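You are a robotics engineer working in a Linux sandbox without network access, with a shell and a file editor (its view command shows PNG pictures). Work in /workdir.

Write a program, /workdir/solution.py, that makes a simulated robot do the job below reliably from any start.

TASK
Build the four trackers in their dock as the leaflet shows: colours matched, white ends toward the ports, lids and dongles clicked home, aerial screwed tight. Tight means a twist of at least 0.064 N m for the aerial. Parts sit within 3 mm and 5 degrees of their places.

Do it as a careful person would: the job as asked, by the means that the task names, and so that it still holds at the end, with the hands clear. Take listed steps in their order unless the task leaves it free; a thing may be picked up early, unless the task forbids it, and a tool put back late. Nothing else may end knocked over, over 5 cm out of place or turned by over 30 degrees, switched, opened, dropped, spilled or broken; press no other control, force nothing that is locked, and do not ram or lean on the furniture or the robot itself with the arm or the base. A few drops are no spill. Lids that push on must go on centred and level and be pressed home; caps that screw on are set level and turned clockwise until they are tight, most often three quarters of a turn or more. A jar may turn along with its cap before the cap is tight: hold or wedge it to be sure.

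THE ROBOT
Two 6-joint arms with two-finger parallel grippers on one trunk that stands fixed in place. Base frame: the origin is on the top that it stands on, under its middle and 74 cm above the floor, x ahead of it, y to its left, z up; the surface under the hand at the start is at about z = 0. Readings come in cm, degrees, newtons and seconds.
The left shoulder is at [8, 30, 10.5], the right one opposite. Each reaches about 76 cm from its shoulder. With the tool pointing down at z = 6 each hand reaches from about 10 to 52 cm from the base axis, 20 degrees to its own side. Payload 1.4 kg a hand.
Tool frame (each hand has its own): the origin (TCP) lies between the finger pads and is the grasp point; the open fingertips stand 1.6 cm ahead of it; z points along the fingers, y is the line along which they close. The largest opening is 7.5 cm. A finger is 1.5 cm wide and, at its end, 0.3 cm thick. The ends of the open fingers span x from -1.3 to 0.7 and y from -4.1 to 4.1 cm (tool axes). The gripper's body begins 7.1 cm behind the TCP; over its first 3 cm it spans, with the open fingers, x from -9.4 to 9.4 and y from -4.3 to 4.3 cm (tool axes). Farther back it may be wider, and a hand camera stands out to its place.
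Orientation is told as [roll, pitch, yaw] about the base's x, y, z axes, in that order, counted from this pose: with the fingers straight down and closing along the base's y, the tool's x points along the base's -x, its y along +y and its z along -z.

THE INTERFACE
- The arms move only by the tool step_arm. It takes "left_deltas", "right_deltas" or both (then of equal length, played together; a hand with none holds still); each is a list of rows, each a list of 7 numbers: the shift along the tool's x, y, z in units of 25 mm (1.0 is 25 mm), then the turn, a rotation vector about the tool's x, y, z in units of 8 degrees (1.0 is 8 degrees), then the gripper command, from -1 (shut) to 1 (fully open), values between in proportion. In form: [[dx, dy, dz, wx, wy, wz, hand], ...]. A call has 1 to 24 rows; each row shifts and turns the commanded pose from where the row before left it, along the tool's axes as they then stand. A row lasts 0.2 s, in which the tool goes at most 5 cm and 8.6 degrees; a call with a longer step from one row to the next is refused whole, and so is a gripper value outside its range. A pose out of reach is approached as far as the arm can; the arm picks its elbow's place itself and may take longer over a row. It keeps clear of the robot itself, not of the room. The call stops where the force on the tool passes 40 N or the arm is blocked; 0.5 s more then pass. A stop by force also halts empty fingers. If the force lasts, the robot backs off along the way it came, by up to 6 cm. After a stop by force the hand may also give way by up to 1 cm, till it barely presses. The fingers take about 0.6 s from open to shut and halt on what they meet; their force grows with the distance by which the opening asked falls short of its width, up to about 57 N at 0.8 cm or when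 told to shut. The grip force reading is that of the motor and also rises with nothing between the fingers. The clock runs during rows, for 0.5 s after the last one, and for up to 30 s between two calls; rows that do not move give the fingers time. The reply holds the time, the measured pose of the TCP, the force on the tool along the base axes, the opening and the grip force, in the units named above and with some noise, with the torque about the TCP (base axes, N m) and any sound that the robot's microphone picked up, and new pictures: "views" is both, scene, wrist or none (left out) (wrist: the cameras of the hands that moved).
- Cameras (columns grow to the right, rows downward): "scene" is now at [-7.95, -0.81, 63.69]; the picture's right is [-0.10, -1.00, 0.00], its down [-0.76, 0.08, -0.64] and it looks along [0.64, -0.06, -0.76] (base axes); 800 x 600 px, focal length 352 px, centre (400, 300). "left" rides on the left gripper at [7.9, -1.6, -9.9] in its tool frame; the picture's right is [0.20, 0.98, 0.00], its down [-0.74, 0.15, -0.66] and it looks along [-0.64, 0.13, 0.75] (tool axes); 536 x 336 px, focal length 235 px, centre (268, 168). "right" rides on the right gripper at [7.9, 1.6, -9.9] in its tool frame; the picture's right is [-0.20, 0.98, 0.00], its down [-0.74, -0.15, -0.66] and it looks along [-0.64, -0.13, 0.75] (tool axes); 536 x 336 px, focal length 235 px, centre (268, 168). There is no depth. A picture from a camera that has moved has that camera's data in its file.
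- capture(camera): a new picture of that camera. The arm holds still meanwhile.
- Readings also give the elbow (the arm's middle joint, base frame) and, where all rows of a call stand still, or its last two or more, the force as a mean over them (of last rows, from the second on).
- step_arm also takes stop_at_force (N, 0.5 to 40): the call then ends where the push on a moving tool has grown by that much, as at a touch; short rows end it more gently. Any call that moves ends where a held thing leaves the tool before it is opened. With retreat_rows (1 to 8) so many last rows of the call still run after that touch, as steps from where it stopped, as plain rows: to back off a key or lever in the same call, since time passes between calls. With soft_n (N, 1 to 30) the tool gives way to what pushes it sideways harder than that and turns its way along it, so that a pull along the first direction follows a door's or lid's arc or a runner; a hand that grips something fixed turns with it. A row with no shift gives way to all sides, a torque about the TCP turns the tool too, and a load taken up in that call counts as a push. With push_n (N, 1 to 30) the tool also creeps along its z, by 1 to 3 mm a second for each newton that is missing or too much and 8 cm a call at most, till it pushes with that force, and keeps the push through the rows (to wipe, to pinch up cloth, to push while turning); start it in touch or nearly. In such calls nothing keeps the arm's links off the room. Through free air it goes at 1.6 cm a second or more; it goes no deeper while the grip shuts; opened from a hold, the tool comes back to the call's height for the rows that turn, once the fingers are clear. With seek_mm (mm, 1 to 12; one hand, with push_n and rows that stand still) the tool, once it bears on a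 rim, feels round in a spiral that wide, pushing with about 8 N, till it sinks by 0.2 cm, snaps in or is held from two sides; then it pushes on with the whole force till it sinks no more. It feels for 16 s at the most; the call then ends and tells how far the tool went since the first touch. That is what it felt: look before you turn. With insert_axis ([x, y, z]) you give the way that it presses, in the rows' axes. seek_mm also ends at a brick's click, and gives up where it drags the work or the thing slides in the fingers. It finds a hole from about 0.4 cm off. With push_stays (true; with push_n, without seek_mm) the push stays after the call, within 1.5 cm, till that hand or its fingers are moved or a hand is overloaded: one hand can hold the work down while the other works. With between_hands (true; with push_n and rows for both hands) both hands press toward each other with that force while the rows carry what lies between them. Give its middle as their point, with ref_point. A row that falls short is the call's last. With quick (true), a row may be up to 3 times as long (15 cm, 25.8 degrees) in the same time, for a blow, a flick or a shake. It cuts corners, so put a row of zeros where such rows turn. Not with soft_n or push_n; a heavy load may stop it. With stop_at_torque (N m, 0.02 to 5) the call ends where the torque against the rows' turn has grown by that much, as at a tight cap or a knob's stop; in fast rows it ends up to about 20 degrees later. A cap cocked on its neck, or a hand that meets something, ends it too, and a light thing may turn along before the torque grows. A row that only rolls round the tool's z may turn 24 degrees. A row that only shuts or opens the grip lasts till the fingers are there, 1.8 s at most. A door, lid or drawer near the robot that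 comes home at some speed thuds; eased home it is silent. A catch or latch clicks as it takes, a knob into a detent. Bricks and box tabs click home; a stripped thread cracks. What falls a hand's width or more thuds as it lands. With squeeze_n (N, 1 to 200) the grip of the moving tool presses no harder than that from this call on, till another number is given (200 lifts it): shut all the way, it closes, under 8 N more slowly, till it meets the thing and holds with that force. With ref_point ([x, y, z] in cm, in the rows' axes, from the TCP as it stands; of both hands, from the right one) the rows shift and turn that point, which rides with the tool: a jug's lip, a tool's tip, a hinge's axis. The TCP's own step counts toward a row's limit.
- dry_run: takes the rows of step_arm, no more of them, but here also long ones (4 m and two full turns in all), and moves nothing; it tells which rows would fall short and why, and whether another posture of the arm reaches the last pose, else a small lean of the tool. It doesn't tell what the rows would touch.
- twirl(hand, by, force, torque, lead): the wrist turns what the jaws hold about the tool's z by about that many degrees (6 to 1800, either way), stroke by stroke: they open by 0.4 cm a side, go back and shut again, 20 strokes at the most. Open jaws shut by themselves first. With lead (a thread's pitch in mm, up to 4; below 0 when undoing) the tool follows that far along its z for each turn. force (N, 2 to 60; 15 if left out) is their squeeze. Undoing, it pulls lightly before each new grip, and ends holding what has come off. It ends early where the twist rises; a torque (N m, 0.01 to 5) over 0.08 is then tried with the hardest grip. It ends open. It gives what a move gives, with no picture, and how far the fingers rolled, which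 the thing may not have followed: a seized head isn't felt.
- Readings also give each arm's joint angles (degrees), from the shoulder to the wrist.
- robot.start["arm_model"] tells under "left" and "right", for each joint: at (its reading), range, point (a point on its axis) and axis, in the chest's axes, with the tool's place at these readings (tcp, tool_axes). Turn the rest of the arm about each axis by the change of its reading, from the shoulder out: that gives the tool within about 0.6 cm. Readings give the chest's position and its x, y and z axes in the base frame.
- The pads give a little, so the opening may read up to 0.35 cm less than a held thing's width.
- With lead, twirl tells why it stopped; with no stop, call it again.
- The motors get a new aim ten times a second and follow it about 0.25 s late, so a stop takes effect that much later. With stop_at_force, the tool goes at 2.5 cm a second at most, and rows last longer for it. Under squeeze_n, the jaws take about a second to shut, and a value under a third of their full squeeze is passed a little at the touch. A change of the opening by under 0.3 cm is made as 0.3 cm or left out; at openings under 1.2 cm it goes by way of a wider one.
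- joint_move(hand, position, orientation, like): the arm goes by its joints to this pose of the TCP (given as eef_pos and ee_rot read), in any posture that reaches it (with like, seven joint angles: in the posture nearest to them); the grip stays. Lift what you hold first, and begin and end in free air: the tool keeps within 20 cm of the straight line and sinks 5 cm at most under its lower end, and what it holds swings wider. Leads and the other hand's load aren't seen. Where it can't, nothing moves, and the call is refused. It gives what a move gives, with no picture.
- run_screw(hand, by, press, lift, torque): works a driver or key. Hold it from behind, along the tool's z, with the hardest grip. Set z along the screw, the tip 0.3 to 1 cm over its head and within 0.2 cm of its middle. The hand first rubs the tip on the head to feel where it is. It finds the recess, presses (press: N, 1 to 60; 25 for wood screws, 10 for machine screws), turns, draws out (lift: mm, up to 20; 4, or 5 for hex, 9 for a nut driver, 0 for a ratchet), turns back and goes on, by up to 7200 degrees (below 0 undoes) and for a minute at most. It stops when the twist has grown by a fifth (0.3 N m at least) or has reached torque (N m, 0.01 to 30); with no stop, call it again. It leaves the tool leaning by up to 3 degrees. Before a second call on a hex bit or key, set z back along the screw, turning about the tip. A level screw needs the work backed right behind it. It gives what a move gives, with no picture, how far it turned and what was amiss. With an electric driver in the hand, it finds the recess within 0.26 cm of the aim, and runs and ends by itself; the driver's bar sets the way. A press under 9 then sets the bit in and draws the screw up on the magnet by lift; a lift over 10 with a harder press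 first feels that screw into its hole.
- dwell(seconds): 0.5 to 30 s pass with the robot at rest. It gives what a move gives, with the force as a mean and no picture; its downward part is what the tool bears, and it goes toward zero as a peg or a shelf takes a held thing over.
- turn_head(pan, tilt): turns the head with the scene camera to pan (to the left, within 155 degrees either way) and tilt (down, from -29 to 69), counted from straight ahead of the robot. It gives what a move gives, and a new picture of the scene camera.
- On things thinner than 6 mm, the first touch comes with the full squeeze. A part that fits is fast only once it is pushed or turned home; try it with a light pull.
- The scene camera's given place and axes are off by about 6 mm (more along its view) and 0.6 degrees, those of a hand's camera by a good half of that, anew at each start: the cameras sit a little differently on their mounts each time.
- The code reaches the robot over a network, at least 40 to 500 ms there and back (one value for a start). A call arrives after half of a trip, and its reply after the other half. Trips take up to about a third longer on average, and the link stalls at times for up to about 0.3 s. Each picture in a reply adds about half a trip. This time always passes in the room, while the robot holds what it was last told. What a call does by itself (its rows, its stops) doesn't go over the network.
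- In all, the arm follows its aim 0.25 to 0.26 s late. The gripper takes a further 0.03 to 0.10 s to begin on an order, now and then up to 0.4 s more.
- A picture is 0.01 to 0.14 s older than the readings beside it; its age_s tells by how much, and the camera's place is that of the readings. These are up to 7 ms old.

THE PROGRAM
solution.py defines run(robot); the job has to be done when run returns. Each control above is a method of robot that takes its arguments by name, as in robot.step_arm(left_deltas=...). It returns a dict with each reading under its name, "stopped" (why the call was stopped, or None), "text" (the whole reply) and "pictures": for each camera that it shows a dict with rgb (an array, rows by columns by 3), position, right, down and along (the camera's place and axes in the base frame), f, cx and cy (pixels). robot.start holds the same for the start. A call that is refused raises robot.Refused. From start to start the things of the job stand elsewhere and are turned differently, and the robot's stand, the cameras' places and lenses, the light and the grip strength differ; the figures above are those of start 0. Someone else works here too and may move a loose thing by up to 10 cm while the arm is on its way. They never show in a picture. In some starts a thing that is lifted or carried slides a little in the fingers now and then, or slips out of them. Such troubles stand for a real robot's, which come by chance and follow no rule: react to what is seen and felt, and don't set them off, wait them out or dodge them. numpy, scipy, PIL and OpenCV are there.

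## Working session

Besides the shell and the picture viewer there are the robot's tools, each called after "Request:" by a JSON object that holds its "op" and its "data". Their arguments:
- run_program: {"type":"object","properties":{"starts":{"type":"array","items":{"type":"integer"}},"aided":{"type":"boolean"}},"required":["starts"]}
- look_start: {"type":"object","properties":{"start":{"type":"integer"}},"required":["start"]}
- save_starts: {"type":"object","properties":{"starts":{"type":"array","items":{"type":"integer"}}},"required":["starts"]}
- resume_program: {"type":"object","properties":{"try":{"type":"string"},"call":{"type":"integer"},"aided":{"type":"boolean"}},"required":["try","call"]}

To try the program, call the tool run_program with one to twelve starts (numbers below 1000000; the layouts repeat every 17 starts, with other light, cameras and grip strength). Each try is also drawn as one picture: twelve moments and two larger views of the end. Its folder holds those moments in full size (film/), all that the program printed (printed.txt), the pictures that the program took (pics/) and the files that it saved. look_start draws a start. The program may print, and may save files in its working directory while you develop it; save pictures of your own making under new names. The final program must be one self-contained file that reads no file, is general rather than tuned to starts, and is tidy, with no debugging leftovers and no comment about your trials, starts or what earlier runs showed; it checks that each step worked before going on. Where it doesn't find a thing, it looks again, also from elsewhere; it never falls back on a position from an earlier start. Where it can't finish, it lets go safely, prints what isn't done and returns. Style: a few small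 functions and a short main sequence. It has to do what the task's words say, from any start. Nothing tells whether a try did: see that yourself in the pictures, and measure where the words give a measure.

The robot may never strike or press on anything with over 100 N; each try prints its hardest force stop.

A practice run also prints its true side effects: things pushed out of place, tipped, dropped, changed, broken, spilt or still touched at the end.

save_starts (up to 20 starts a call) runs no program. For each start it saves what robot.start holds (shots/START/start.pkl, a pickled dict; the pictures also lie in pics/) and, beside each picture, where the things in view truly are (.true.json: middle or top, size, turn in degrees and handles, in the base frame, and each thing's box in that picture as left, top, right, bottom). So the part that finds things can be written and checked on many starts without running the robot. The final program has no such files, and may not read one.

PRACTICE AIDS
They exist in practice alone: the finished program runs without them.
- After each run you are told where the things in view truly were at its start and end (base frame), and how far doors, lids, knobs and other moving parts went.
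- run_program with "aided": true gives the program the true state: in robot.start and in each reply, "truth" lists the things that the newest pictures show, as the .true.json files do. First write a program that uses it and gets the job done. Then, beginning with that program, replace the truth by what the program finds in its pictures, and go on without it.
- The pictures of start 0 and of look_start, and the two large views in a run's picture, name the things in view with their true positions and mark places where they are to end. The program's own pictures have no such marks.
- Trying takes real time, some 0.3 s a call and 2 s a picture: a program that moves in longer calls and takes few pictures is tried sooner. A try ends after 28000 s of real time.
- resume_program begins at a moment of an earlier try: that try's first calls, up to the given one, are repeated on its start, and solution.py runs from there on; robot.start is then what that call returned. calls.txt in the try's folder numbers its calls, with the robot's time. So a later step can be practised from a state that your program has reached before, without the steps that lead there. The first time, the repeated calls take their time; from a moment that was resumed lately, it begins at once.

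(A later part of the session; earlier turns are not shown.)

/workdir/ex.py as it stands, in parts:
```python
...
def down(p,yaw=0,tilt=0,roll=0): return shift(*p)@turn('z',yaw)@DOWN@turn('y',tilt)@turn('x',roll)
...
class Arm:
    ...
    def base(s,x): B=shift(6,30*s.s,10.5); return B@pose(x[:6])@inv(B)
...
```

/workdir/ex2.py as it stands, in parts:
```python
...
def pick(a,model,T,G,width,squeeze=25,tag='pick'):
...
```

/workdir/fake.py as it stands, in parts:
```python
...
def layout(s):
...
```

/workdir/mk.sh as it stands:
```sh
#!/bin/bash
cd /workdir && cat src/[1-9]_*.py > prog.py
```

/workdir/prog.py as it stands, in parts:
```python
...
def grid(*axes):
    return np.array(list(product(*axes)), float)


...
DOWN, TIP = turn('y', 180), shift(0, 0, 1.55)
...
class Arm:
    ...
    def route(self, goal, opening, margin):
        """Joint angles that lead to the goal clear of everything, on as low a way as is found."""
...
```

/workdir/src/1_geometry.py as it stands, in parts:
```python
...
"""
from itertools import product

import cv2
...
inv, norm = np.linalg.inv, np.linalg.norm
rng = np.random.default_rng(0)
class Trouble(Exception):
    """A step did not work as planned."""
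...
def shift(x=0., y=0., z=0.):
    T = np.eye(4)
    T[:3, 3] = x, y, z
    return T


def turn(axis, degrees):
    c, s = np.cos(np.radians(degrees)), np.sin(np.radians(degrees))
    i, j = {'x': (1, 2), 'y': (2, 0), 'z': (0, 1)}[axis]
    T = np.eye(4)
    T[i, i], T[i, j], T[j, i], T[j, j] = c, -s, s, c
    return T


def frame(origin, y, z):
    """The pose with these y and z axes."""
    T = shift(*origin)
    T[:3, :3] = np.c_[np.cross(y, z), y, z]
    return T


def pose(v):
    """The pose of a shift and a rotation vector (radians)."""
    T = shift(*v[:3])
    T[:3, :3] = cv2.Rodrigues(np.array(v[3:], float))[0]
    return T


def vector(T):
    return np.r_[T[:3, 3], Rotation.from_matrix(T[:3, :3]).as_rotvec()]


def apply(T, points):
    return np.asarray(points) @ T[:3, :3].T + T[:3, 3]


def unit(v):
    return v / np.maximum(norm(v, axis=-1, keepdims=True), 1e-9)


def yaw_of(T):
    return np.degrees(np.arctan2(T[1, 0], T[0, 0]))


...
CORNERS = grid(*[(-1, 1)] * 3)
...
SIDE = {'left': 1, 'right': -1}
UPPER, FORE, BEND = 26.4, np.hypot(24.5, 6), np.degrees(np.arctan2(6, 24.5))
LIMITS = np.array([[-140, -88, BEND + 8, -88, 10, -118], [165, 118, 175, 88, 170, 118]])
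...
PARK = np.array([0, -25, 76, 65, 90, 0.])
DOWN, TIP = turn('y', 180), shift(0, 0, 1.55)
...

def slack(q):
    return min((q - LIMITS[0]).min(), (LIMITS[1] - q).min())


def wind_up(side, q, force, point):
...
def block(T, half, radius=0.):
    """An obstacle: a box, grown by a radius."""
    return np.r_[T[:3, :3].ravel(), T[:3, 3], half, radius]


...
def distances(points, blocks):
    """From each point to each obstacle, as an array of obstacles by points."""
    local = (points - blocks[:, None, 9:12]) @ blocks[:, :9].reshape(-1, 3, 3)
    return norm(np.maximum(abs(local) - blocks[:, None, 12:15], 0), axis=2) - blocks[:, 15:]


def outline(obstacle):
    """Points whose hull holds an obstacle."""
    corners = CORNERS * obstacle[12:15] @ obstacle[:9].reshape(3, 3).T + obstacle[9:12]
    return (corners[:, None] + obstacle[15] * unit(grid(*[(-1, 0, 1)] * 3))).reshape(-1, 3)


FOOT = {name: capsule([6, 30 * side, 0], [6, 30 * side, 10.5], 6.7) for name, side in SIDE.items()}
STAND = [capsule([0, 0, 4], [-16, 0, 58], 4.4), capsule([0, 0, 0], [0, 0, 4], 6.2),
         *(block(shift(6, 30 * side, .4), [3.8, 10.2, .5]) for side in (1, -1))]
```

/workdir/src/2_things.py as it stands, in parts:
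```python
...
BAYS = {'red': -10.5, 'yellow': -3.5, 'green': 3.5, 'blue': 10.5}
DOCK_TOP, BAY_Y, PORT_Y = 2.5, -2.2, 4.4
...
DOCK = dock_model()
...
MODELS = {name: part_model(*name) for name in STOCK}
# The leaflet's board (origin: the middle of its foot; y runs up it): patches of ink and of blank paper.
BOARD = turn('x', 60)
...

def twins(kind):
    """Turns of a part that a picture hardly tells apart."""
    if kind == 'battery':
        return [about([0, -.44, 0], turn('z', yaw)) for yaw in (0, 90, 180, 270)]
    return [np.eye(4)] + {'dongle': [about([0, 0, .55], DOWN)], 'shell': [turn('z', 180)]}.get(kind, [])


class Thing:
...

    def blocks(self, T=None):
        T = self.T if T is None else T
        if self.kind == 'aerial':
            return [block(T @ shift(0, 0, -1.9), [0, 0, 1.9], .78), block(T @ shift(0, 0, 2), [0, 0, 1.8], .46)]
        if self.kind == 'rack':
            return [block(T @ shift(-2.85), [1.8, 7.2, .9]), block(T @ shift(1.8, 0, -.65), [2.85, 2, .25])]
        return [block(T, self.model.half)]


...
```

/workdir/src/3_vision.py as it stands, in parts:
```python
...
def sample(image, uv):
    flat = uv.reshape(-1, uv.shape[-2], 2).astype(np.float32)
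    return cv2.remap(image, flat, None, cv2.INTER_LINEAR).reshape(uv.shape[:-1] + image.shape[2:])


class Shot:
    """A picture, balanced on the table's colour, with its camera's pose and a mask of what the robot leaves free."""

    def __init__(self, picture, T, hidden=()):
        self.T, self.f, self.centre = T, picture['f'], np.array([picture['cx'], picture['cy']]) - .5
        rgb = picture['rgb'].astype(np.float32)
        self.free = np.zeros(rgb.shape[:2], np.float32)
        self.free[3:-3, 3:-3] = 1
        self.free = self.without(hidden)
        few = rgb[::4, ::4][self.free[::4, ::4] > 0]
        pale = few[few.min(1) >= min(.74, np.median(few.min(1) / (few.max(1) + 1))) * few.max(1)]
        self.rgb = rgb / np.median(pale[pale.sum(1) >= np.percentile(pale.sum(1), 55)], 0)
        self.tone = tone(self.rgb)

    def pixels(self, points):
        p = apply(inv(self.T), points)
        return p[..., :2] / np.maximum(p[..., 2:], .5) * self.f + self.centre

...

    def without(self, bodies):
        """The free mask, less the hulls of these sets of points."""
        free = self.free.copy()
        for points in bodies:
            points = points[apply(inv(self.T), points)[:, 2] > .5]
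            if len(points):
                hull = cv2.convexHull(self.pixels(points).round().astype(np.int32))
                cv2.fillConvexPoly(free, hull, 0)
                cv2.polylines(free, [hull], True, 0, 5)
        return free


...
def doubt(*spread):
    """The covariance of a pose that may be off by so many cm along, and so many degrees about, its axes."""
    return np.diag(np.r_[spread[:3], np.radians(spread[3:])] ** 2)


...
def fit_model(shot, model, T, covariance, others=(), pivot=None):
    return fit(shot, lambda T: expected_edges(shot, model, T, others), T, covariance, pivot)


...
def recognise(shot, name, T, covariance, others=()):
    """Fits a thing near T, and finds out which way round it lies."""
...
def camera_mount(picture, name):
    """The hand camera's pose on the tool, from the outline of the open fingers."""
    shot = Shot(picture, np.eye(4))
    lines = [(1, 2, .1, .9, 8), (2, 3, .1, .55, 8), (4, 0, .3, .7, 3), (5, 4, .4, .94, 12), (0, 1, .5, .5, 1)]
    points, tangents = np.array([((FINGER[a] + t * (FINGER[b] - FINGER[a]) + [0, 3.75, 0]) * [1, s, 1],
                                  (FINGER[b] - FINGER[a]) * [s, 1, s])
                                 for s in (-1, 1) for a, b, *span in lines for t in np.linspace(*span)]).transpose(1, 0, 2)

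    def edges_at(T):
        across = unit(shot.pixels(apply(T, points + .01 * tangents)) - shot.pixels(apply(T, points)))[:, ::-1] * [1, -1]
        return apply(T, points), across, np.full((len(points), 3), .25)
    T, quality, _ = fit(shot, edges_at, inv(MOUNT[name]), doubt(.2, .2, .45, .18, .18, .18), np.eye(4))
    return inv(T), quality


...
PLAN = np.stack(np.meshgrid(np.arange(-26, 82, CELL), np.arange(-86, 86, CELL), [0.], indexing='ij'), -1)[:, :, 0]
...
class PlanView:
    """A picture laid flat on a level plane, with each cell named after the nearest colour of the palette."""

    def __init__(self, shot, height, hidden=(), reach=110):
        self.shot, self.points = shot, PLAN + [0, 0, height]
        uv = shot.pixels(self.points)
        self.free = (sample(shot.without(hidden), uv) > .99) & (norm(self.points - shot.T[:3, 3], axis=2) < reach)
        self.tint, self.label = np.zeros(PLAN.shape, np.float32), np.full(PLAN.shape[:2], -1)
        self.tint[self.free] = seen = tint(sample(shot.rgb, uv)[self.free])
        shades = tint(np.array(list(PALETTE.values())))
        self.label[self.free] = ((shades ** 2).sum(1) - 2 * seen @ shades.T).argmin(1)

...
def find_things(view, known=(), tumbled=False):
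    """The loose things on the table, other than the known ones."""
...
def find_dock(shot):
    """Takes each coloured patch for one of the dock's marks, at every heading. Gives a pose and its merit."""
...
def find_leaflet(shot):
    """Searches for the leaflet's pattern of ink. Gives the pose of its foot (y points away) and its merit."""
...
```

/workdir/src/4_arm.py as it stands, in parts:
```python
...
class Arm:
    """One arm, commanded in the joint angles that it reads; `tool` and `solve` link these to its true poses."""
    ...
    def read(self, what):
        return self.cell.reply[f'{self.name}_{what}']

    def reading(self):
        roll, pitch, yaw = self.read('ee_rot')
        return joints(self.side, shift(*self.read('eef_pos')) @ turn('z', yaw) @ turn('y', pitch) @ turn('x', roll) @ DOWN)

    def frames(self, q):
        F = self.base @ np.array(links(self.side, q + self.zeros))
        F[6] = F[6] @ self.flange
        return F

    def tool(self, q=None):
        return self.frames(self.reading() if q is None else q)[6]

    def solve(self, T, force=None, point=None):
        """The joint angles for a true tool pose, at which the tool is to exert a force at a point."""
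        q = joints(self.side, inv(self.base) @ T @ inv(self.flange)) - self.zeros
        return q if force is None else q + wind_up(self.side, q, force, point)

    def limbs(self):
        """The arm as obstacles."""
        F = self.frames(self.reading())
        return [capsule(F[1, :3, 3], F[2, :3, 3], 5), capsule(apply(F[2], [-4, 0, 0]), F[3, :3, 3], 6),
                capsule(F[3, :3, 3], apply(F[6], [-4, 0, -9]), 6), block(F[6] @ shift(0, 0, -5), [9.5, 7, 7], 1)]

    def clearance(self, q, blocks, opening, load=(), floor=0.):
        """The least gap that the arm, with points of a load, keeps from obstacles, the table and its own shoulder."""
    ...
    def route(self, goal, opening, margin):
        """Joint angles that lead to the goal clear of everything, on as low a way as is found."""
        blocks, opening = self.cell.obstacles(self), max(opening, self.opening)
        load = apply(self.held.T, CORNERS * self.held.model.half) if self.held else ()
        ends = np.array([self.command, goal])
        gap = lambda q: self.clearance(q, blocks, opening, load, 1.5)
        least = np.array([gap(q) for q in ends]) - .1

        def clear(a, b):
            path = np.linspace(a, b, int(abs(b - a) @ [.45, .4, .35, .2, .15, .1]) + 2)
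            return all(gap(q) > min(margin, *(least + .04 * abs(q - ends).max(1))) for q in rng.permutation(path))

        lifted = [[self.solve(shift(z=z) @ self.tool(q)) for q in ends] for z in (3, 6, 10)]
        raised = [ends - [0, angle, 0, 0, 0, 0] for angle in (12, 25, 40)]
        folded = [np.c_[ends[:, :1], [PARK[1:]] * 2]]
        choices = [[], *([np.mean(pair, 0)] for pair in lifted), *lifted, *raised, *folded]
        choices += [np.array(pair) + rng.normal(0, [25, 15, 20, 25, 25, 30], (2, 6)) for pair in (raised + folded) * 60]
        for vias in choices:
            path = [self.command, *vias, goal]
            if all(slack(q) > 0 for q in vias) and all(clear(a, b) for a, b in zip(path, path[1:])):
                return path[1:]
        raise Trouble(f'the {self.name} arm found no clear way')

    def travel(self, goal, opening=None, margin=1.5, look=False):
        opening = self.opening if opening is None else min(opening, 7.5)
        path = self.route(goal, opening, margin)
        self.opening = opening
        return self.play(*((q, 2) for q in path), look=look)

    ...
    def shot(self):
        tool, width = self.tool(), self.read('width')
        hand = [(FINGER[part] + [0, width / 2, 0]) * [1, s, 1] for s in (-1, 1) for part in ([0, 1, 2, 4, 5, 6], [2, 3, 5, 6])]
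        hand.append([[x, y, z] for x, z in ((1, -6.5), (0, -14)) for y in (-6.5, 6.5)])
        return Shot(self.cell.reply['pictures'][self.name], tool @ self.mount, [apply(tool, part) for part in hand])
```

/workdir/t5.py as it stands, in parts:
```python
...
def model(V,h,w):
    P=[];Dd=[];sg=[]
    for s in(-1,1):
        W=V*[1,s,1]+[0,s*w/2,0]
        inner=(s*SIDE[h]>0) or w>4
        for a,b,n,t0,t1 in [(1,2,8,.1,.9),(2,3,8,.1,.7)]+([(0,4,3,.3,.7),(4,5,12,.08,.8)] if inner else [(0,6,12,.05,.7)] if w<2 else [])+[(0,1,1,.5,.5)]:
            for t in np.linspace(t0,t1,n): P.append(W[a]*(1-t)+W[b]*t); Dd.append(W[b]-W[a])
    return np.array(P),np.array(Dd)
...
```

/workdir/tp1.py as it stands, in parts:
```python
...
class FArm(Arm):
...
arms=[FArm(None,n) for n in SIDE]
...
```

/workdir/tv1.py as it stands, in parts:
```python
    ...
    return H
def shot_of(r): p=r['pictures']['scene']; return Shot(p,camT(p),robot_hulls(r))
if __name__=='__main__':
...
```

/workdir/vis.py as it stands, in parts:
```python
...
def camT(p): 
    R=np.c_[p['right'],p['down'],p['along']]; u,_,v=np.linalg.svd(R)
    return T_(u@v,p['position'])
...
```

```bash
cd /workdir; export OMP_NUM_THREADS=1; python3 - <<'E'
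p='src/1_geometry.py'; s=open(p).read()
s=s.replace('''def slack(q):
    return min((q - LIMITS[0]).min(), (LIMITS[1] - q).min())''','''def slack(q):
    """How far a posture is from the joints' limits, and from having the wrist over the base."""
    radius = 2 + np.sin(np.radians(np.cumsum(q[1:4]) - [0, BEND, 0])) @ [UPPER, FORE, 7.4]
    return min((q - LIMITS[0]).min(), (LIMITS[1] - q).min(), 3 * (radius - 4))''')
s=s.replace("from itertools import product\n","from collections import namedtuple\nfrom itertools import product\n")
open(p,'w').write(s)

p='src/2_things.py'; s=open(p).read()
s=s.replace('''# The leaflet's board''','''# A part's place in the dock (y, z); how far over that it rests unpressed and first meets a rim; the corner that finds
# the rim (below zero: from outside); where the fingertips go over its foot; the push that clicks it home; its symmetry.
Seat = namedtuple('Seat', 'y z rest rim corner grip push turns')
SEATS = {'aerial': Seat(PORT_Y, 4.25, .28, 1, (0, 0), 2, 0, range(0, 360, 45)),
         'shell': Seat(BAY_Y, .425, 0, .5, (2.18, 2.99), .8, 0, [0]),
         'battery': Seat(BAY_Y - .2, 1.285, 0, .85, (1.48, 1.98), 1, 0, [0]),
         'lid': Seat(BAY_Y, 1.8, .1, .3, (-1.9, -2.7), .5, 27, [0, 180]),
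         'dongle': Seat(PORT_Y, 1.3, .55, .9, (.6, .22), 3.4, 19, [0, 180])}
# The leaflet's board''')
s=s.replace('''def twins(kind):''','''def place_of(kind, colour):
    """Where a part belongs, in the dock's frame."""
    return shift(BAYS.get(colour, 0), SEATS[kind].y, SEATS[kind].z)


def twins(kind):''')
open(p,'w').write(s)

p='src/3_vision.py'; s=open(p).read()
s=s.replace('''    def __init__(self, picture, T, hidden=()):
        self.T, self.f, self.centre = T, picture['f'], np.array([picture['cx'], picture['cy']]) - .5
''','''    def __init__(self, picture, camera, hidden=()):
        self.camera, self.T = camera, camera()
        self.f, self.centre = picture['f'], np.array([picture['cx'], picture['cy']]) - .5
''')
s=s.replace("shot = Shot(picture, np.eye(4))","shot = Shot(picture, shift)")
s=s.replace('''    def without(self, bodies):''','''    def shows(self, points):
        """The share of these points that is in view."""
        return np.mean(sample(self.free, self.pixels(points)[None])[0] * (apply(inv(self.T), points)[:, 2] > 1))

    def without(self, bodies):''')
s=s.replace('''    def __init__(self, shot, height, hidden=(), reach=110):
        self.shot, self.points = shot, PLAN + [0, 0, height]
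        uv = shot.pixels(self.points)
        self.free = (sample(shot.without(hidden), uv) > .99) & (norm(self.points - shot.T[:3, 3], axis=2) < reach)
''','''    def __init__(self, shot, height, hidden=(), region=True):
        self.shot, self.points = shot, PLAN + [0, 0, height]
        uv, ahead = shot.pixels(self.points), (self.points - shot.T[:3, 3]) @ shot.T[:3, 2] > 1
        self.free = (sample(shot.without(hidden), uv) > .99) & ahead & region
''')
open(p,'w').write(s)
s=open('tv1.py').read().replace("Shot(p,camT(p),","Shot(p,lambda:camT(p),"); open('tv1.py','w').write(s)

p='src/4_arm.py'; s=open(p).read()
s=s.replace("return all(gap(q) > min(margin, *(least + .04 * abs(q - ends).max(1))) for q in rng.permutation(path))","return all(slack(q) > 0 and gap(q) > min(margin, *(least + .04 * abs(q - ends).max(1)))\n                       for q in rng.permutation(path[1:]))")
s=s.replace("            if all(slack(q) > 0 for q in vias) and all(clear","            if all(slack(q) > 0 for q in vias) and all(clear")
s=s.replace('''        tool, width = self.tool(), self.read('width')
''','''        q, width = self.reading(), self.read('width')
''')
s=s.replace('''        return Shot(self.cell.reply['pictures'][self.name], tool @ self.mount, [apply(tool, part) for part in hand])''','''        picture = self.cell.reply['pictures'][self.name]
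        return Shot(picture, lambda: self.tool(q) @ self.mount, [apply(self.tool(q), part) for part in hand])''')
open(p,'w').write(s)
E
cat > src/5_cell.py <<'E'
# ---------------------------------------------------------------- The robot and what it knows of its surroundings

# How far things may be off at first: the dock (x, y, turn), the head's camera, and each arm's base, zeros and hand.
UNKNOWN = np.r_[3, 3, .05, .5, .5, .9, [.009] * 3,
                np.tile([.3, .3, .3, .015, .015, .005, .5, .7, 1, 1.5, 2.5, 2.5, *[.04] * 3, *[.003] * 3], 2)]
UNEXPLAINED = doubt(.06, .06, .05, .12, .12, .12)
HEAD_AIMS = [(0, 52), (-45, 52), (45, 52), (-100, 69), (100, 69)]
FROM_BASE = norm(abs(PLAN[..., :2] - [6, 0]) - [0, 30], axis=2)


class Cell:
    """Holds the loose things, the fitted ones (in the dock's frame), and a running estimate of all that is UNKNOWN."""

    def __init__(self, robot):
        self.robot, self.reply, self.sounds = robot, robot.start, ''
        self.arms = [Arm(self, name) for name in SIDE]
        self.loose, self.fitted, self.origin, self.leaflet = [], [], None, None
        self.belief, self.variance = np.zeros(45), np.eye(45)

    def call(self, control, **arguments):
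        try:
            self.reply = getattr(self.robot, control)(**arguments)
        except self.robot.Refused as refusal:
            raise Trouble(f'{control} was refused: {refusal}')
        self.sounds += str(self.reply.get('heard', ''))
        return self.reply

    def assume(self, belief):
        error = belief * UNKNOWN
        self.dock, self.head = self.origin @ pose([*error[:2], 0, 0, 0, error[2]]), pose(error[3:9])
        for arm, part in zip(self.arms, error[9:].reshape(2, 18)):
            arm.assume(part)

    def assembly(self, dock=None):
        """The parts that are in the dock."""
        return [Thing(thing.name, (self.dock if dock is None else dock) @ thing.T) for thing in self.fitted]

    def furniture(self):
        return [block(self.dock @ shift(z=-DOCK_TOP / 2), DOCK.half * [1, 1, .5]),
                block(self.leaflet @ BOARD @ shift(0, 15.3, -3), [21, 15.3, 3]), *STAND]

    def obstacles(self, arm, but=None):
        """What an arm has to keep clear of while the other one is parked."""
        other = self.arms[arm is self.arms[0]]
        blocks = [b for thing in self.loose + self.assembly() if thing is not but for b in thing.blocks()]
        wall = block(self.leaflet @ shift(0, 31), [150, 10, 90])
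        return np.array(blocks + self.furniture() + other.limbs(PARK) + [FOOT[other.name], wall])

    def body(self, *arms):
        blocks = STAND + list(FOOT.values()) + [limb for arm in arms for limb in arm.limbs(arm.reading())]
        return [outline(b) for b in blocks]

    def park(self, but=None):
        for arm in self.arms:
            if arm is not but and abs(arm.command - PARK).max() > 4:
                arm.travel(PARK)

    # Looking

    def sight_dock(self, shot, others=()):
        """Fits the dock in a picture and learns from it. Gives its pose as the picture has it, or None."""
        def expect(belief):
            self.assume(belief)
            return inv(shot.camera()) @ self.dock

        def linearise(belief):
            moved = [expect(belief + step) for step in 1e-3 * np.eye(45)]
            here = expect(belief)
            return here, np.array([vector(inv(here) @ T) for T in moved]).T / 1e-3

        here, H = linearise(self.belief)
        shot.T, others = shot.camera(), [(thing.model, thing.T) for thing in [*self.assembly(), *others]]
        prior = 3 * (H @ self.variance @ H.T + UNEXPLAINED) + doubt(.2, .2, .1, .2, .2, .4)
        seen, agreed, information = fit_model(shot, DOCK, self.dock, prior, others, self.dock)
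        if agreed < .55:
            return None
        seen, noise, belief = inv(shot.T) @ seen, inv(information + 1e-3 * np.eye(6)) + UNEXPLAINED, self.belief
        for again in (True, False):
            gain = self.variance @ H.T @ inv(H @ self.variance @ H.T + noise)
            belief = self.belief + gain @ (vector(inv(here) @ seen) + H @ (belief - self.belief))
            if again:
                here, H = linearise(belief)
        self.belief, self.variance = belief, self.variance - gain @ H @ self.variance + np.diag([1e-5] * 3 + [1e-4] * 42)
        self.assume(belief)
        shot.T = shot.camera()
        return shot.T @ seen

    def notice(self, shot, reach, tumbled=False):
        """Brings the loose things up to date with a picture, as far from the camera as `reach`."""
        eye, kept, seen = shot.T[:3, 3], [], []
        hidden = [outline(b) for b in self.furniture()[:2]] + [apply(t.T, CORNERS * t.model.half) for t in self.assembly()]
        for thing in self.loose:
            if norm(thing.T[:3, 3] - eye) > reach or shot.shows(apply(thing.T, thing.model.points)) < .75:
                kept.append(thing)
                continue
            again = recognise(shot, thing.name, thing.T, doubt(.7, .7, .15, 1, 1, 3), self.around(thing))
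            seen += [again] * bool(again.quality > .55)
        region = (norm(PLAN - eye, axis=2) < reach) & (FROM_BASE < 72) & (apply(inv(self.leaflet), PLAN)[..., 1] < 20)
        view = PlanView(shot, 1, hidden + self.body(), region)
        self.unseen &= ~view.free
        seen += find_things(view, seen, tumbled)
        self.loose = []
        for thing in sorted(seen + kept, key=lambda thing: -thing.quality - .25 * (thing in seen)):
            if not any(thing.overlaps(other) for other in self.loose):
                self.loose.append(thing)

    def around(self, thing):
        """The models that may hide a thing or show behind it."""
        near = [t for t in self.loose + self.assembly() if t is not thing and norm(t.T[:3, 3] - thing.T[:3, 3]) < 9]
        on_dock = distances(thing.T[None, :3, 3], np.array(self.furniture()[:1]))[0, 0] < 5
        return [(t.model, t.T) for t in near] + [(DOCK, self.dock)] * bool(on_dock)

    def head_shot(self, pan, tilt):
        picture = self.call('turn_head', pan=pan, tilt=tilt)['pictures']['scene']
        given = pose(vector(frame(picture['position'], unit(picture['down']), unit(picture['along']))))
        return Shot(picture, lambda: given @ self.head, self.body(*self.arms))

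    def survey(self, tumbled=False):
        """Looks over the whole table with the head; the arms are parked."""
        shots = [self.head_shot(*aim) for aim in HEAD_AIMS]
        if self.origin is None or all([self.sight_dock(shot) is None for shot in shots[:3]]):
            (dock, merit), shot = max(((find_dock(shot), shot) for shot in shots), key=lambda found: found[0][1])
            if merit < .45:
                raise Trouble('the dock is not to be seen')
            dock = fit_model(shot, DOCK, dock, doubt(.5, .5, .6, .6, .6, 1.5))[0]
            self.origin = shift(*dock[:2, 3], DOCK_TOP) @ turn('z', yaw_of(dock))
            self.belief[:3], self.variance[:3], self.variance[:, :3] = 0, 0, 0
            self.variance[:3, :3] = np.eye(3)
            for shot in shots[:3]:
                self.sight_dock(shot)
        for shot in shots:
            shot.T = shot.camera()
        self.leaflet = max((find_leaflet(shot) for shot in shots[:3]), key=lambda found: found[1])[0]
        self.unseen = np.ones(PLAN.shape[:2], bool)
        for shot in shots:
            self.notice(shot, 115, tumbled)

    def viewpoints(self, arm, target, margin):
        """Some postures from which a hand's camera has a point in view."""
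        blocks, found = self.obstacles(arm), []
        for _ in range(2500):
            R = turn('z', rng.uniform(0, 360)) @ DOWN @ turn('y', rng.normal(0, 16)) @ turn('x', rng.normal(0, 13))
            camera = R @ arm.mount
            ray = camera[:3, :3] @ [rng.uniform(-.5, .5), rng.uniform(-.45, 0), 1]
            T = shift(*target + ray * rng.uniform(15, 22) / min(ray[2], -.01) - camera[:3, 3]) @ R
            q = arm.solve(T)
            if unit(ray)[2] < -.4 and slack(q) > 5 and arm.clearance(q, blocks, 7.5, floor=1.5) > margin:
                found.append(q)
            if len(found) == 25:
                break
        return sorted(found, key=lambda q: norm(arm.tool(q)[:3, 3] - target))[:15]

    def calibrate(self, arm):
        """Shows the dock to a hand's camera from several sides."""
        self.park(but=arm)
        been, sighted = [], 0
        for _ in range(12):
            margin = 3 if sighted < 2 else 2
            choices = self.viewpoints(arm, apply(self.dock, [rng.uniform(-8, 8), 0, 0]), margin)
            if choices:
                been.append(max(choices, key=lambda q: min((norm(q - other) for other in been), default=0)))
                sighted += self.sight_dock(arm.travel(been[-1], margin=margin, look=True)) is not None
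            if sighted == 6:
                return
        if sighted < 3:
            raise Trouble(f'the {arm.name} hand cannot see the dock')

    def explore(self):
        """Looks with a hand at the likeliest place that no picture has shown."""
        bare = distances(PLAN[::5, ::5].reshape(-1, 3), np.array(self.furniture() + list(FOOT.values()))).min(0) > 1.5
        likely = bare.reshape(FROM_BASE[::5, ::5].shape) * np.exp(-(norm(PLAN[::5, ::5] - [30, 0, 0], axis=2) / 35) ** 2)
        likely *= self.unseen[::5, ::5] & (apply(inv(self.leaflet), PLAN[::5, ::5])[..., 1] < 0)
        likely *= cv2.blur(np.float32(likely > 0), (5, 5)) ** 2
        target = PLAN[::5, ::5].reshape(-1, 3)[likely.argmax()]
        self.unseen &= norm(PLAN - target, axis=2) > 4
        for arm in sorted(self.arms, key=lambda arm: -arm.side * target[1]):
            for q in self.viewpoints(arm, target, 2.5)[:1]:
                self.park(but=arm)
                return self.notice(arm.travel(q, 7.5, look=True), 38, tumbled=True)

    def find(self, name):
        """The loose things of this name. If none is known, looks again, and from elsewhere."""
        for search in range(10):
            found = [thing for thing in self.loose if thing.name == name]
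            if found:
                return found
            if search:
                self.explore()
            else:
                self.park()
                self.survey(tumbled=True)
        raise Trouble('it is not to be found')


E
python3 - <<'E'
p='src/4_arm.py'; s=open(p).read()
s=s.replace('''    def limbs(self):
        """The arm as obstacles."""
        F = self.frames(self.reading())''','''    def limbs(self, q):
        """The arm as obstacles."""
        F = self.frames(q)''')
open(p,'w').write(s)
p='src/2_things.py'; s=open(p).read()
s=s.replace('''    def blocks(self, T=None):
        T = self.T if T is None else T
''','''    def overlaps(self, other):
        same_sort = (self.kind == 'rack') == (other.kind == 'rack')
        return same_sort and norm(self.T[:2, 3] - other.T[:2, 3]) < .85 * (self.model.half[0] + other.model.half[0])

    def blocks(self):
        T = self.T
''')
open(p,'w').write(s)
p='src/5_cell.py'; s=open(p).read()
s=s.replace("self.belief, self.variance = np.zeros(45), np.eye(45)","self.belief, self.variance, self.head = np.zeros(45), np.eye(45), np.eye(4)")
open(p,'w').write(s)
E
```

```text
(no output)
```

```bash
cd /workdir; export OMP_NUM_THREADS=1; head -c 1500 runs/018_start1/printed.txt; head -18 runs/023_start1/o.txt | cut -c1-200
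cat > src/6_plan.py <<'E'
# ---------------------------------------------------------------- Choosing an arm, a grasp and a way

Grasp = namedtuple('Grasp', 'T width yaw tilt')  # T: the tool's pose in the thing's frame
# `goal` is a pose in the dock's frame or, with `aside`, one on the table; `final` is the grasp there.
Move = namedtuple('Move', 'cost arm thing grasp final goal aside', defaults=[False])
TILTS = (0, -8, 8, -16, 16, -24, 24, -31, 31, -38, 38)
NEVER = 1e3


def grasp_of(thing, yaw, tilt):
    """The fingers close along the thing's y at yaw 0; with a tilt above 0 the hand leans away from its camera."""
    half = thing.model.half
    height = SEATS[thing.kind].grip - half[2] + .55 * abs(np.sin(np.radians(tilt))) * (thing.kind != 'dongle')
    return Grasp(shift(z=height) @ turn('z', yaw) @ DOWN @ turn('y', tilt) @ inv(TIP), 2 * half[int(yaw % 180 == 0)], yaw, tilt)


def upright_grasps(thing):
    return [grasp_of(thing, yaw, tilt) for yaw in range(0, 360, 45 if thing.kind == 'aerial' else 90) for tilt in TILTS]


def lying_grasps(thing):
    """Grasps of a lying dongle by its rear, from which its plug can be swung down."""
    grasps = [grasp_of(thing, yaw, s * tilt) for yaw in range(0, 360, 90) for s in (1, -1) for tilt in (57, 66, 78, 90, 105, 120)]
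    return [grasp for grasp in grasps if (thing.T @ grasp.T)[2, 2] < -.75]


def effort(arm, tool, blocks, opening, high):
    """What it costs to come down to a tool pose from a height: more with tilt, near limits and near obstacles."""
    postures = [arm.solve(shift(z=z) @ tool) for z in (0, .7, high / 2, high)]
    room = min(map(slack, postures))
    if room < 2.5 or arm.clearance(postures[0], blocks, opening) < -.05:
        return NEVER
    gap = min(arm.clearance(q, blocks, opening) for q in postures[1:])
    return NEVER * (gap < .1) + (np.arccos(-tool[2, 2].clip(-1, 1)) / .25) ** 2 + max(0, 14 - room) ** 2 / 30 + 12 * max(0, .6 - gap)


def berth(thing):
    """How much wider than a thing the fingers open to take it, and from how far above they come."""
    return (3.2, 7.5) if thing.kind == 'aerial' else (1.2, 5)


def pick_effort(arm, thing, grasp, blocks):
    spare, high = berth(thing)
    return effort(arm, thing.T @ grasp.T, blocks, grasp.width + spare, high)


def endings(cell, thing, place):
    """The moves that would bring a thing to a place in the dock, if it could be picked up so."""
    seat, moves = SEATS[thing.kind], []
    for arm in cell.arms:
        blocks = cell.obstacles(arm, but=thing)
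        for grasp in upright_grasps(thing):
            tool = shift(z=seat.rest) @ cell.dock @ place @ grasp.T
            cost = effort(arm, tool, blocks, grasp.width + seat.spare, seat.rim - seat.rest + 2.5) + cell.whim()
            if cost < NEVER and slack(arm.solve(tool, [0, 0, -seat.push - 4], apply(tool, TIP[:3, 3]))) > 0:
                for angle in seat.turns:
                    final = grasp_of(thing, grasp.yaw + angle, grasp.tilt)
                    moves.append(Move(cost, arm, thing, final, final, place @ turn('z', -angle)))
    moves.sort(key=lambda move: move.cost)
    if thing.kind == 'dongle' and thing.T[2, 2] < .7:
        return [move._replace(grasp=grasp, cost=move.cost + (abs(grasp.tilt) - 57) / 5) for move in moves
                for grasp in lying_grasps(thing) if grasp.yaw == move.final.yaw % 360 and abs(grasp.tilt) <= 90]
    return moves


def swing(wall, start, end, lean, thickness):
    """Tool poses that swing a dongle down against a wall: its tilt in the fingers goes from start to end, its lean to 0."""
    length, way, poses = SEATS['dongle'].grip, np.sign(start - end), []
    for k in np.linspace(0, 1, 6):
        sin, cos = np.sin(np.radians(lean * (1 - k))), np.cos(np.radians(lean * (1 - k)))
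        tip = shift(0, max(length * sin + .21 * cos, (length - 1.1) * sin + thickness * cos), .5 + length * cos)
        tilt = start + k * (end - start) - way * lean * (1 - k)
        poses.append(wall @ tip @ turn('z', -90 * way) @ DOWN @ turn('y', tilt) @ inv(TIP))
    return poses


def plan_swing(cell, move, start):
    """The best place along the dock's sides to stand a held dongle up: the wall's pose (y points out) and the tool's."""
    walls = [cell.dock @ turn('z', angle) @ shift(x, DOCK.half[int(angle % 180 == 0)], -DOCK_TOP)
             for angle in range(0, 360, 90) for x in (np.arange(-12, 13, 3) if angle % 180 == 0 else (-4, 0, 4))]
    blocks, thickness, options = cell.obstacles(move.arm, but=move.thing), 1.445 - move.grasp.width / 2, []
    for wall, lean in product(walls, np.minimum([60, 45, 72], abs(start - move.final.tilt) + [0, -12, 12])):
        poses = swing(wall, start, move.final.tilt, lean, thickness)
        room = min(slack(move.arm.solve(T)) for T in (poses[0], poses[-1]))
        if room > 4 and distances(apply(wall, [[0, 1.8, 1], [0, 3.6, 1]]), blocks).min() > 1.6:
            options.append((max(0, 20 - room) + max(0, lean - 60) + 60 * (1 + poses[0][2, 2]) + cell.whim(), wall, poses))
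    for _, wall, poses in sorted(options, key=lambda option: option[0]):
        ends = shift(*1.5 * wall[:3, 1]) @ poses[0], poses[0], poses[3], poses[-1]
        if all(effort(move.arm, T, blocks, move.grasp.width + .8, 3.5) < 12 for T in ends):
            return wall, poses


def cheapest(cell, thing, ends, but):
    """The best of these endings for which a thing can be picked up where it is."""
    blocks, picks, moves = {arm: cell.obstacles(arm, but) for arm in cell.arms}, {}, []
    for move in ends:
        if move.cost < min((m.cost + 4 for m in moves), default=NEVER):
            key = move.arm, move.grasp.yaw % 360, move.grasp.tilt
            if key not in picks:
                picks[key] = pick_effort(move.arm, thing, move.grasp, blocks[move.arm])
            moves.append(move._replace(cost=move.cost + picks[key]))
    for move in sorted(moves, key=lambda move: move.cost)[:12]:
        if move.cost < NEVER and (move.grasp.tilt == move.final.tilt or plan_swing(cell, move, move.grasp.tilt)):
            return move


def levelled(thing):
    """The pose of a thing set down at the origin on the face that is lowest now."""
    up = thing.T[2, :3]
    axis = np.eye(3)[abs(up).argmax()] * np.sign(up[abs(up).argmax()])
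    return shift(z=abs(axis) @ thing.model.half) @ inv(frame([0, 0, 0], np.roll(axis, 1), axis))


def free_spots(cell, thing):
    """Poses in which a thing could be set down in the middle of the table, the likelier ones first."""
    spots = grid(np.arange(12, 50, 2.5), np.arange(-36, 37, 3), [1])
    room = distances(spots, cell.obstacles(cell.arms[0], but=thing)).min(0) - norm(thing.model.half[:2].max() * [1, .7]) 
    spots = spots[(room > 1 + 1.5 * (thing.kind == 'dongle')) & (apply(inv(cell.leaflet), spots)[:, 1] < -5)]
    options = [(norm(spot - [28, 0, 0]) + rng.uniform(0, 25), *spot[:2], yaw) for spot in spots for yaw in range(0, 360, 30)]
    return [shift(x, y) @ turn('z', yaw) @ levelled(thing) for _, x, y, yaw in sorted(options)]


def relay(cell, thing, ends):
    """A move to a place on the table from where one of these endings is easier."""
    blocks, moves = {arm: cell.obstacles(arm, but=thing) for arm in cell.arms}, []
    grasps = upright_grasps(thing) if thing.T[2, 2] > .7 else lying_grasps(thing)
    picks = [(pick_effort(arm, thing, grasp, blocks[arm]) + cell.whim(), arm, grasp) for arm in cell.arms for grasp in grasps]
    picks = sorted((pick for pick in picks if pick[0] < NEVER), key=lambda pick: pick[0])[:8]
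    for T in free_spots(cell, thing)[:300 if picks else 0]:
        there = Thing(thing.name, T)
        cost, arm, grasp = min(((cost + pick_effort(arm, there, grasp, blocks[arm]), arm, grasp) for cost, arm, grasp in picks),
                               key=lambda put: put[0])
        onward = cost < NEVER and cheapest(cell, there, ends, thing)
        if onward:
            moves.append(Move(cost + onward.cost, arm, thing, grasp, grasp, T, aside=True))
            if len(moves) == 12 or moves[-1].cost < picks[0][0] + ends[0].cost + 2:
                break
    return min(moves, key=lambda move: move.cost, default=None)


def spare_port_endings(cell, thing, place):
    """Moves that stand a dongle in another free port, where it can be taken by its other faces."""
    for port in (place_of('dongle', colour) for colour in BAYS):
        there = Thing(thing.name, cell.dock @ port)
        if norm(port - place) > 1 and all(norm(t.T[:3, 3] - port[:3, 3]) > 1 for t in cell.fitted):
            if cheapest(cell, there, endings(cell, there, place), thing):
                yield from endings(cell, thing, port)


def plan(cell, things, place):
    """The next move toward filling a place in the dock with one of these things."""
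    options = []
    for thing in things:
        ends = endings(cell, thing, place)
        if thing.kind == 'dongle' and thing.T[2, 2] < .7 and not (ends and ends[0].cost < 8):
            ends += [move._replace(cost=move.cost + 6) for move in spare_port_endings(cell, thing, place)]
        ends.sort(key=lambda move: move.cost)
        move = cheapest(cell, thing, ends, thing)
        options.append((move.cost + 10 * (1 - thing.quality) if move else NEVER - thing.quality, move, thing, ends))
    for cost, move, thing, ends in sorted(options, key=lambda option: option[0]):
        if ends and not (move and move.cost < ends[0].cost + 10):
            aside = relay(cell, thing, ends)
            move = aside if aside and not (move and move.cost < aside.cost + 4) else move
        if move:
            return move
    raise Trouble('no arm can bring it to its place')


E
python3 - <<'E'
p='src/2_things.py'; s=open(p).read()
a=s.index("# A part's place in the dock (y, z)"); b=s.index("# The leaflet's board")
s=s[:a]+'''Seat = namedtuple('Seat', [
    'y', 'z',  # the part's place in the dock
    'rest', 'rim',  # how far over its place it rests unpressed, and first meets a rim
    'corner',  # the corner of its foot that finds the rim; below zero, from outside
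    'grip', 'spare',  # how far over its foot the fingertips go, and how far they open to let go
    'push', 'turns'])  # the least push that clicks it home, and the turns that leave it the same
SEATS = {'aerial': Seat(PORT_Y, 4.25, .28, 1, (0, 0), 2, 2, 0, range(0, 360, 45)),
         'shell': Seat(BAY_Y, .425, 0, .5, (2.18, 2.99), .8, .7, 0, [0]),
         'battery': Seat(BAY_Y - .2, 1.285, 0, .85, (1.48, 1.98), 1, .7, 0, [0]),
         'lid': Seat(BAY_Y, 1.8, .1, .3, (-1.9, -2.7), .5, .7, 22, [0, 180]),
         'dongle': Seat(PORT_Y, 1.3, .55, .9, (.6, .22), 3.5, .35, 16, [0, 180])}
'''+s[b:]
open(p,'w').write(s)
p='src/5_cell.py'; s=open(p).read()
s=s.replace("self.robot, self.reply, self.sounds = robot, robot.start, ''","self.robot, self.reply, self.sounds, self.setbacks = robot, robot.start, '', 0")
s=s.replace('''    def park(self, but=None):''','''    def whim(self):
        """A random cost, so that what has failed is not tried in just the same way again."""
        return rng.uniform(0, 2 * self.setbacks)

    def park(self, but=None):''')
open(p,'w').write(s)
p='src/6_plan.py'; s=open(p).read()
s=s.replace("- norm(thing.model.half[:2].max() * [1, .7]) \n","- norm(thing.model.half[:2])\n")
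open(p,'w').write(s)
E
./mk.sh
cat > tp3.py <<'E'
from tp1 import *
import prog
class FCell(Cell):
    def __init__(c,s):
        c.dock,c.leaflet,out=layout(s); c.arms=[FArm(c,n) for n in SIDE]; c.loose=[Thing(n,T) for n,T in out]; c.fitted=[]; c.setbacks=0
def sim(s,verbose=False):
    c=FCell(s); o=[]; t0=time.time(); hi=0
    def go(arm,T,op):
        nonlocal hi
        for a in c.arms:
            if a is not arm and abs(a.command-PARK).max()>1: a.route(PARK,a.opening,1.5); a.command=PARK.copy()
        q=arm.solve(T); p=arm.route(q,op,1.5); arm.command=q; arm.opening=op; hi=max(hi,len(p)); return len(p)
    for kind in SEATS:
        cols=[None] if kind=='aerial' else sorted(BAYS,key=lambda k:norm(abs(apply(c.dock,[BAYS[k],4.4,0])[:2]-[6,0])-[0,30]))
        for col in cols:
            name=(kind,col if kind in('shell','dongle') else None); place=place_of(kind,col); txt=''
            try:
                for stage in range(4):
                    th=[t for t in c.loose if t.name==name]
                    if not th: txt='absent'; break
                    m=plan(c,th,place); sp,high=berth(m.thing)
                    n1=go(m.arm,shift(z=high)@m.thing.T@m.grasp.T,m.grasp.width+sp); c.loose.remove(m.thing); m.arm.held=Thing(name,inv(m.grasp.T)); m.arm.opening=m.grasp.width
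                    if m.grasp.tilt!=m.final.tilt:
                        wall,poses=plan_swing(c,m,m.grasp.tilt); go(m.arm,shift(*1.5*wall[:3,1]+[0,0,3.5])@poses[0],m.grasp.width); m.arm.command=m.arm.solve(shift(z=3.5)@poses[-1]); m.arm.held=Thing(name,inv(m.final.T))
                    G=m.goal if m.aside else c.dock@m.goal
                    n2=go(m.arm,shift(z=3.3)@G@m.final.T,m.grasp.width); m.arm.held=None; m.arm.command=m.arm.solve(shift(z=high)@G@m.final.T)
                    txt+='%s%d%s(%.0f)'%(m.arm.name[0].upper() if m.aside else m.arm.name[0],m.grasp.tilt,'>%d'%m.final.tilt if m.final.tilt!=m.grasp.tilt else '',m.cost)
                    if not m.aside and norm(m.goal[:3,3]-place[:3,3])<.1: c.fitted.append(Thing(name,place)); break
                    c.loose.append(Thing(name,G)); txt+='+'
            except Trouble as e:
                txt+='!!'+str(e)[:22]; 
                for a in c.arms: a.held=None; a.command=PARK.copy()
            o.append(txt)
        o.append('|')
    print(s,'%.0fs'%(time.time()-t0),*o,flush=True)
if __name__=='__main__':
    for s in list(map(int,sys.argv[1:])) or range(17): sim(s)
E
timeout 560 python3 tp3.py 0 1 2 3
```

```text
pick q 0.65 mm [-3.0, 1.6, -0.1] deg [-0.0, 0.0, -0.4]
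pick q 0.53 mm [0.5, 0.2, -0.1] deg [-0.0, -0.0, 0.5]
 at grasp mm [0.7, -0.6, 0.0] deg [-0.3, -0.1, 0.0]
 shut t 274.2 [ 34.95 -27.4    1.82] F [-0.5, 0.1, 0.1] M [0.0, -0.07, -0.01] w 1.73 19.3 None []
 inhand q 0.69 mm [-0.6, -0.4, -0.3] deg [-0.9, 0.3, 0.2]
{'name': 'blue dongle', 'centre': [27.4, -18.2, 6.6], 'size': [1.8, 1.2, 4.4], 'yaw': -10.0, 'tilt': 18, 'foot_top_z': [4.3, 8.9]}
tool in dock [[ 0.    1.    0.01 -6.75]
 [ 1.   -0.    0.02  8.56]
 [ 0.02  0.01 -1.    7.03]
 [ 0.    0.    0.    1.  ]]
{'name': 'blue dongle', 'centre': [31.5, -15.1, 7.0], 'size': [1.8, 1.2, 4.4], 'yaw': -10.0, 'tilt': 18, 'foot_top_z': [4.7, 9.3]}
 dock q 0.87 mm [-0.1, -0.8, 0.1] deg [-0.0, 0.2, 0.2]
(np.float64(0.0), -40, 23, 'mm [2.9, 13.9, 3.2] deg [40.4, -0.2, -0.3]')
(np.float64(0.0), -32, 23, 'mm [2.9, 12.3, 2.0] deg [32.4, -0.2, -0.3]')
(np.float64(0.0625), -24, 16, 'mm [2.9, 10.5, 1.1] deg [24.4, -0.2, -0.3]')
(np.float64(0.11764705882352941), -16, 17, 'mm [3.0, 8.6, 0.4] deg [16.3, -0.2, -0.3]')
(np.float64(0.2631578947368421), -8, 19, 'mm [2.9, 5.1, 0.5] deg [6.5, -0.1, -0.3]')
(np.float64(0.07692307692307693), 0, 13, 'mm [2.9, 4.3, -0.1] deg [0.6, -0.1, -0.3]')
(np.float64(0.7272727272727273), 8, 11, 'mm [2.9, 1.0, 0.9] deg [-9.5, -0.1, -0.4]')
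(np.float64(0.7857142857142857), 16, 14, 'mm [2.9, 1.6, -0.1] deg [-16.5, -0.1, -0.4]')
(np.float64(0.7647058823529411), 24, 17, 'mm [2.9, 1.5, -0.4] deg [-19.6, -0.0, -0.4]')
(0.0, 32, 17, 'mm [2.8, -2.5, 2.0] deg [-31.6, 0.0, -0.4]')
(0.0, 40, 17, 'mm [2.8, -4.4, 3.3] deg [-39.0, 0.0, -0.4]')Traceback (most recent call last):
  File "/workdir/tp3.py", line 37, in <module>
    for s in list(map(int,sys.argv[1:])) or range(17): sim(s)
                                                       ~~~^^^
  File "/workdir/tp3.py", line 21, in sim
    m=plan(c,th,place); sp,high=berth(m.thing)
  File "/workdir/prog.py", line 1172, in plan
    aside = relay(cell, thing, ends)
  File "/workdir/prog.py", line 1143, in relay
    onward = cost < NEVER and cheapest(cell, there, ends, thing)
                              ~~~~~~~~^^^^^^^^^^^^^^^^^^^^^^^^^^
  File "/workdir/prog.py", line 1113, in cheapest
    if move.cost < NEVER and (move.grasp.tilt == move.final.tilt or plan_swing(cell, move, move.grasp.tilt)):
                                                                    ~~~~~~~~~~^^^^^^^^^^^^^^^^^^^^^^^^^^^^^
  File "/workdir/prog.py", line 1092, in plan_swing
    for wall, lean in product(walls, np.minimum([60, 45, 72], abs(start - move.final.tilt) + [0, -12, 12])):
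                                                              ~~~~~~~~~~~~~~~~~~~~~~~~~~~~~^~~~~~~~~~~~~~
TypeError: unsupported operand type(s) for +: 'int' and 'list'
```

```bash
cd /workdir; export OMP_NUM_THREADS=1; sed -i 's/abs(start - move.final.tilt) + \[0, -12, 12\]/abs(start - move.final.tilt) + np.array([0, -12, 12])/' src/6_plan.py; ./mk.sh; (timeout 560 python3 tp3.py 0 1 2 3 4 5 6 7 8 > v/p1.txt 2>&1 &  timeout 560 python3 tp3.py 9 10 11 12 13 14 15 16 > v/p2.txt 2>&1; wait); cat v/p1.txt v/p2.txt
```

```text
0 13s r0(0) | l-8(5) !!the left arm found no  r-8(3) r-16(5) | r0(0) l-16(2) l-16(4) !!the left arm found no  | r0(0) r8(1) r-16(2) R38(14)+r0(0) | R-105(7)+r-66>0(5) r78>0(9) r-66>0(5) r66>0(5) |
1 13s r0(0) | l0(0) r0(0) l-8(1) l-16(2) | l0(0) l0(0) l-8(1) l-16(2) | r0(0) r0(0) r-8(1) r-38(14) | r66>0(5) r66>0(5) r66>0(5) R-105(7)+r-66>0(5) |
2 12s R0(0)+l0(0) | l0(0) l-8(1) l0(0) l0(0) | l0(0) l0(0) l0(0) l-24(7) | l0(0) l0(0) l-8(1) R0(0)+l0(0) | l66>0(5) l-66>0(12) l57>-8(6) R90(5)+l66>-8(5) |
3 12s !!no arm can bring it to | r-24(6) !!the left arm found no  l0(0) r0(0) | r0(0) r0(0) l-8(2) L8(1)+l0(0) | r0(0) r0(0) r-8(1) r-16(5) | r66>0(5) !!no arm can bring it to r-90>0(7) r66>0(5) |
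4 12s r-16(5) | r-24(6) r0(0) l8(1) r16(8) | r8(1) r-16(2) l-16(2) l-8(1) | r0(0) r0(0) r0(0) r0(0) | R-105(7)+r66>0(5) R120(15)+r66>0(5) r-78>0(6) r-78>-8(6) |
5 11s r-16(2) | L0(1)+r-8(1) r0(0) r-8(1) l-16(2) | r0(0) r-8(1) L-8(1)+r0(0) l-16(2) | r0(0) r0(0) r0(0) r0(0) | r66>-8(6) r66>-8(6) absent R-120(14)+r66>-8(5) |
6 10s r-16(3) | r-16(2) L0(0)+r0(0) l-24(6) !!the left arm found no  | r0(0) r0(0) r-8(1) l-16(2) | r0(0) r0(0) r0(0) r-8(1) | r-78>0(6) R-105(7)+r66>0(5) !!no arm can bring it to r90>-8(7) |
7 11s r-31(9) | l-8(1) r0(0) r0(0) L0(1)+r0(1) | r0(0) l0(0) r8(1) R16(3)+r-8(1) | r0(0) l0(0) r-8(1) r-16(2) | r-66>0(5) r78>0(7) !!no arm can bring it to r66>0(5) |
8 12s r-8(2) | L0(0)+r0(0) r0(0) L-31(9)+r0(0) l0(4) | !!the left arm found no  r0(0) r-8(1) l-24(6) | r0(0) r0(0) r0(0) r8(1) | R-105(7)+r66>0(5) r66>0(5) r-66>0(5) !!no arm can bring it to |
9 13s r0(0) | l0(1) l-8(1) L-38(14)+r0(0) l-24(8) | l0(0) l8(1) l-16(2) L0(0)+r0(0) | r0(0) r0(0) r-8(1) r-8(1) | R-105(7)+r66>0(5) r-90>0(7) r78>0(5) r66>-8(5) |
10 9s r-16(2) | r-16(2) L0(0)+r0(0) r0(0) r0(0) | r0(0) r-8(1) r-16(2) l-24(6) | r0(0) r0(0) r0(0) r0(0) | absent r-66>0(5) !!no arm can bring it to r66>-8(5) |
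11 11s R0(1)+l0(0) | l0(0) l0(0) l-16(2) l0(0) | l0(0) l0(0) l0(0) l0(0) | l0(0) l16(4) R-31(9)+l0(0) R0(1)+l0(0) | l66>0(6) l-78>0(5) l-90>0(7) l66>0(5) |
12 9s r-16(2) | r0(0) r8(2) L0(0)+r0(0) L-16(2)+r0(0) | r0(0) r-16(2) r-31(9) L8(1)+r0(0) | r0(0) r0(0) r0(0) !!no arm can bring it to | r57>0(5) r-78>0(5) r66>0(5) r-90>0(7) |
13 14s r-8(1) | l8(4) l-8(1) l-8(4) r0(0) | r0(0) r0(0) r-8(2) l0(6) | !!the left arm found no  r0(0) r0(0) r0(0) | R-90(8)+l66>-24(8) R-105(8)+r-66>8(6) r66>0(10) r66>0(5) |
14 8s r0(0) | r0(0) L0(1)+r-8(1) r0(0) l-16(2) | r0(0) r0(2) r-16(4) L-8(2)+r-8(1) | r0(0) r0(0) r-24(6) r-24(6) | r-78>0(5) r-66>-8(6) r78>-16(6) r78>-16(6) |
15 10s r0(0) | r0(0) r0(0) r0(0) l-8(1) | r-16(2) r-16(3) r-24(6) l-16(2) | r0(0) r0(0) r0(0) r-16(3) | r66>0(11)+r0(0) !!no arm can bring it to r-57>0(8) r66>0(5) |
16 9s r-8(1) | r0(0) r-8(1) r0(0) l-16(2) | r0(1) r8(2) l-24(6) l8(4) | r0(0) r0(0) r0(0) r-38(14) | r66>0(5) r-66>0(5) r-90>0(7) !!no arm can bring it to |
```

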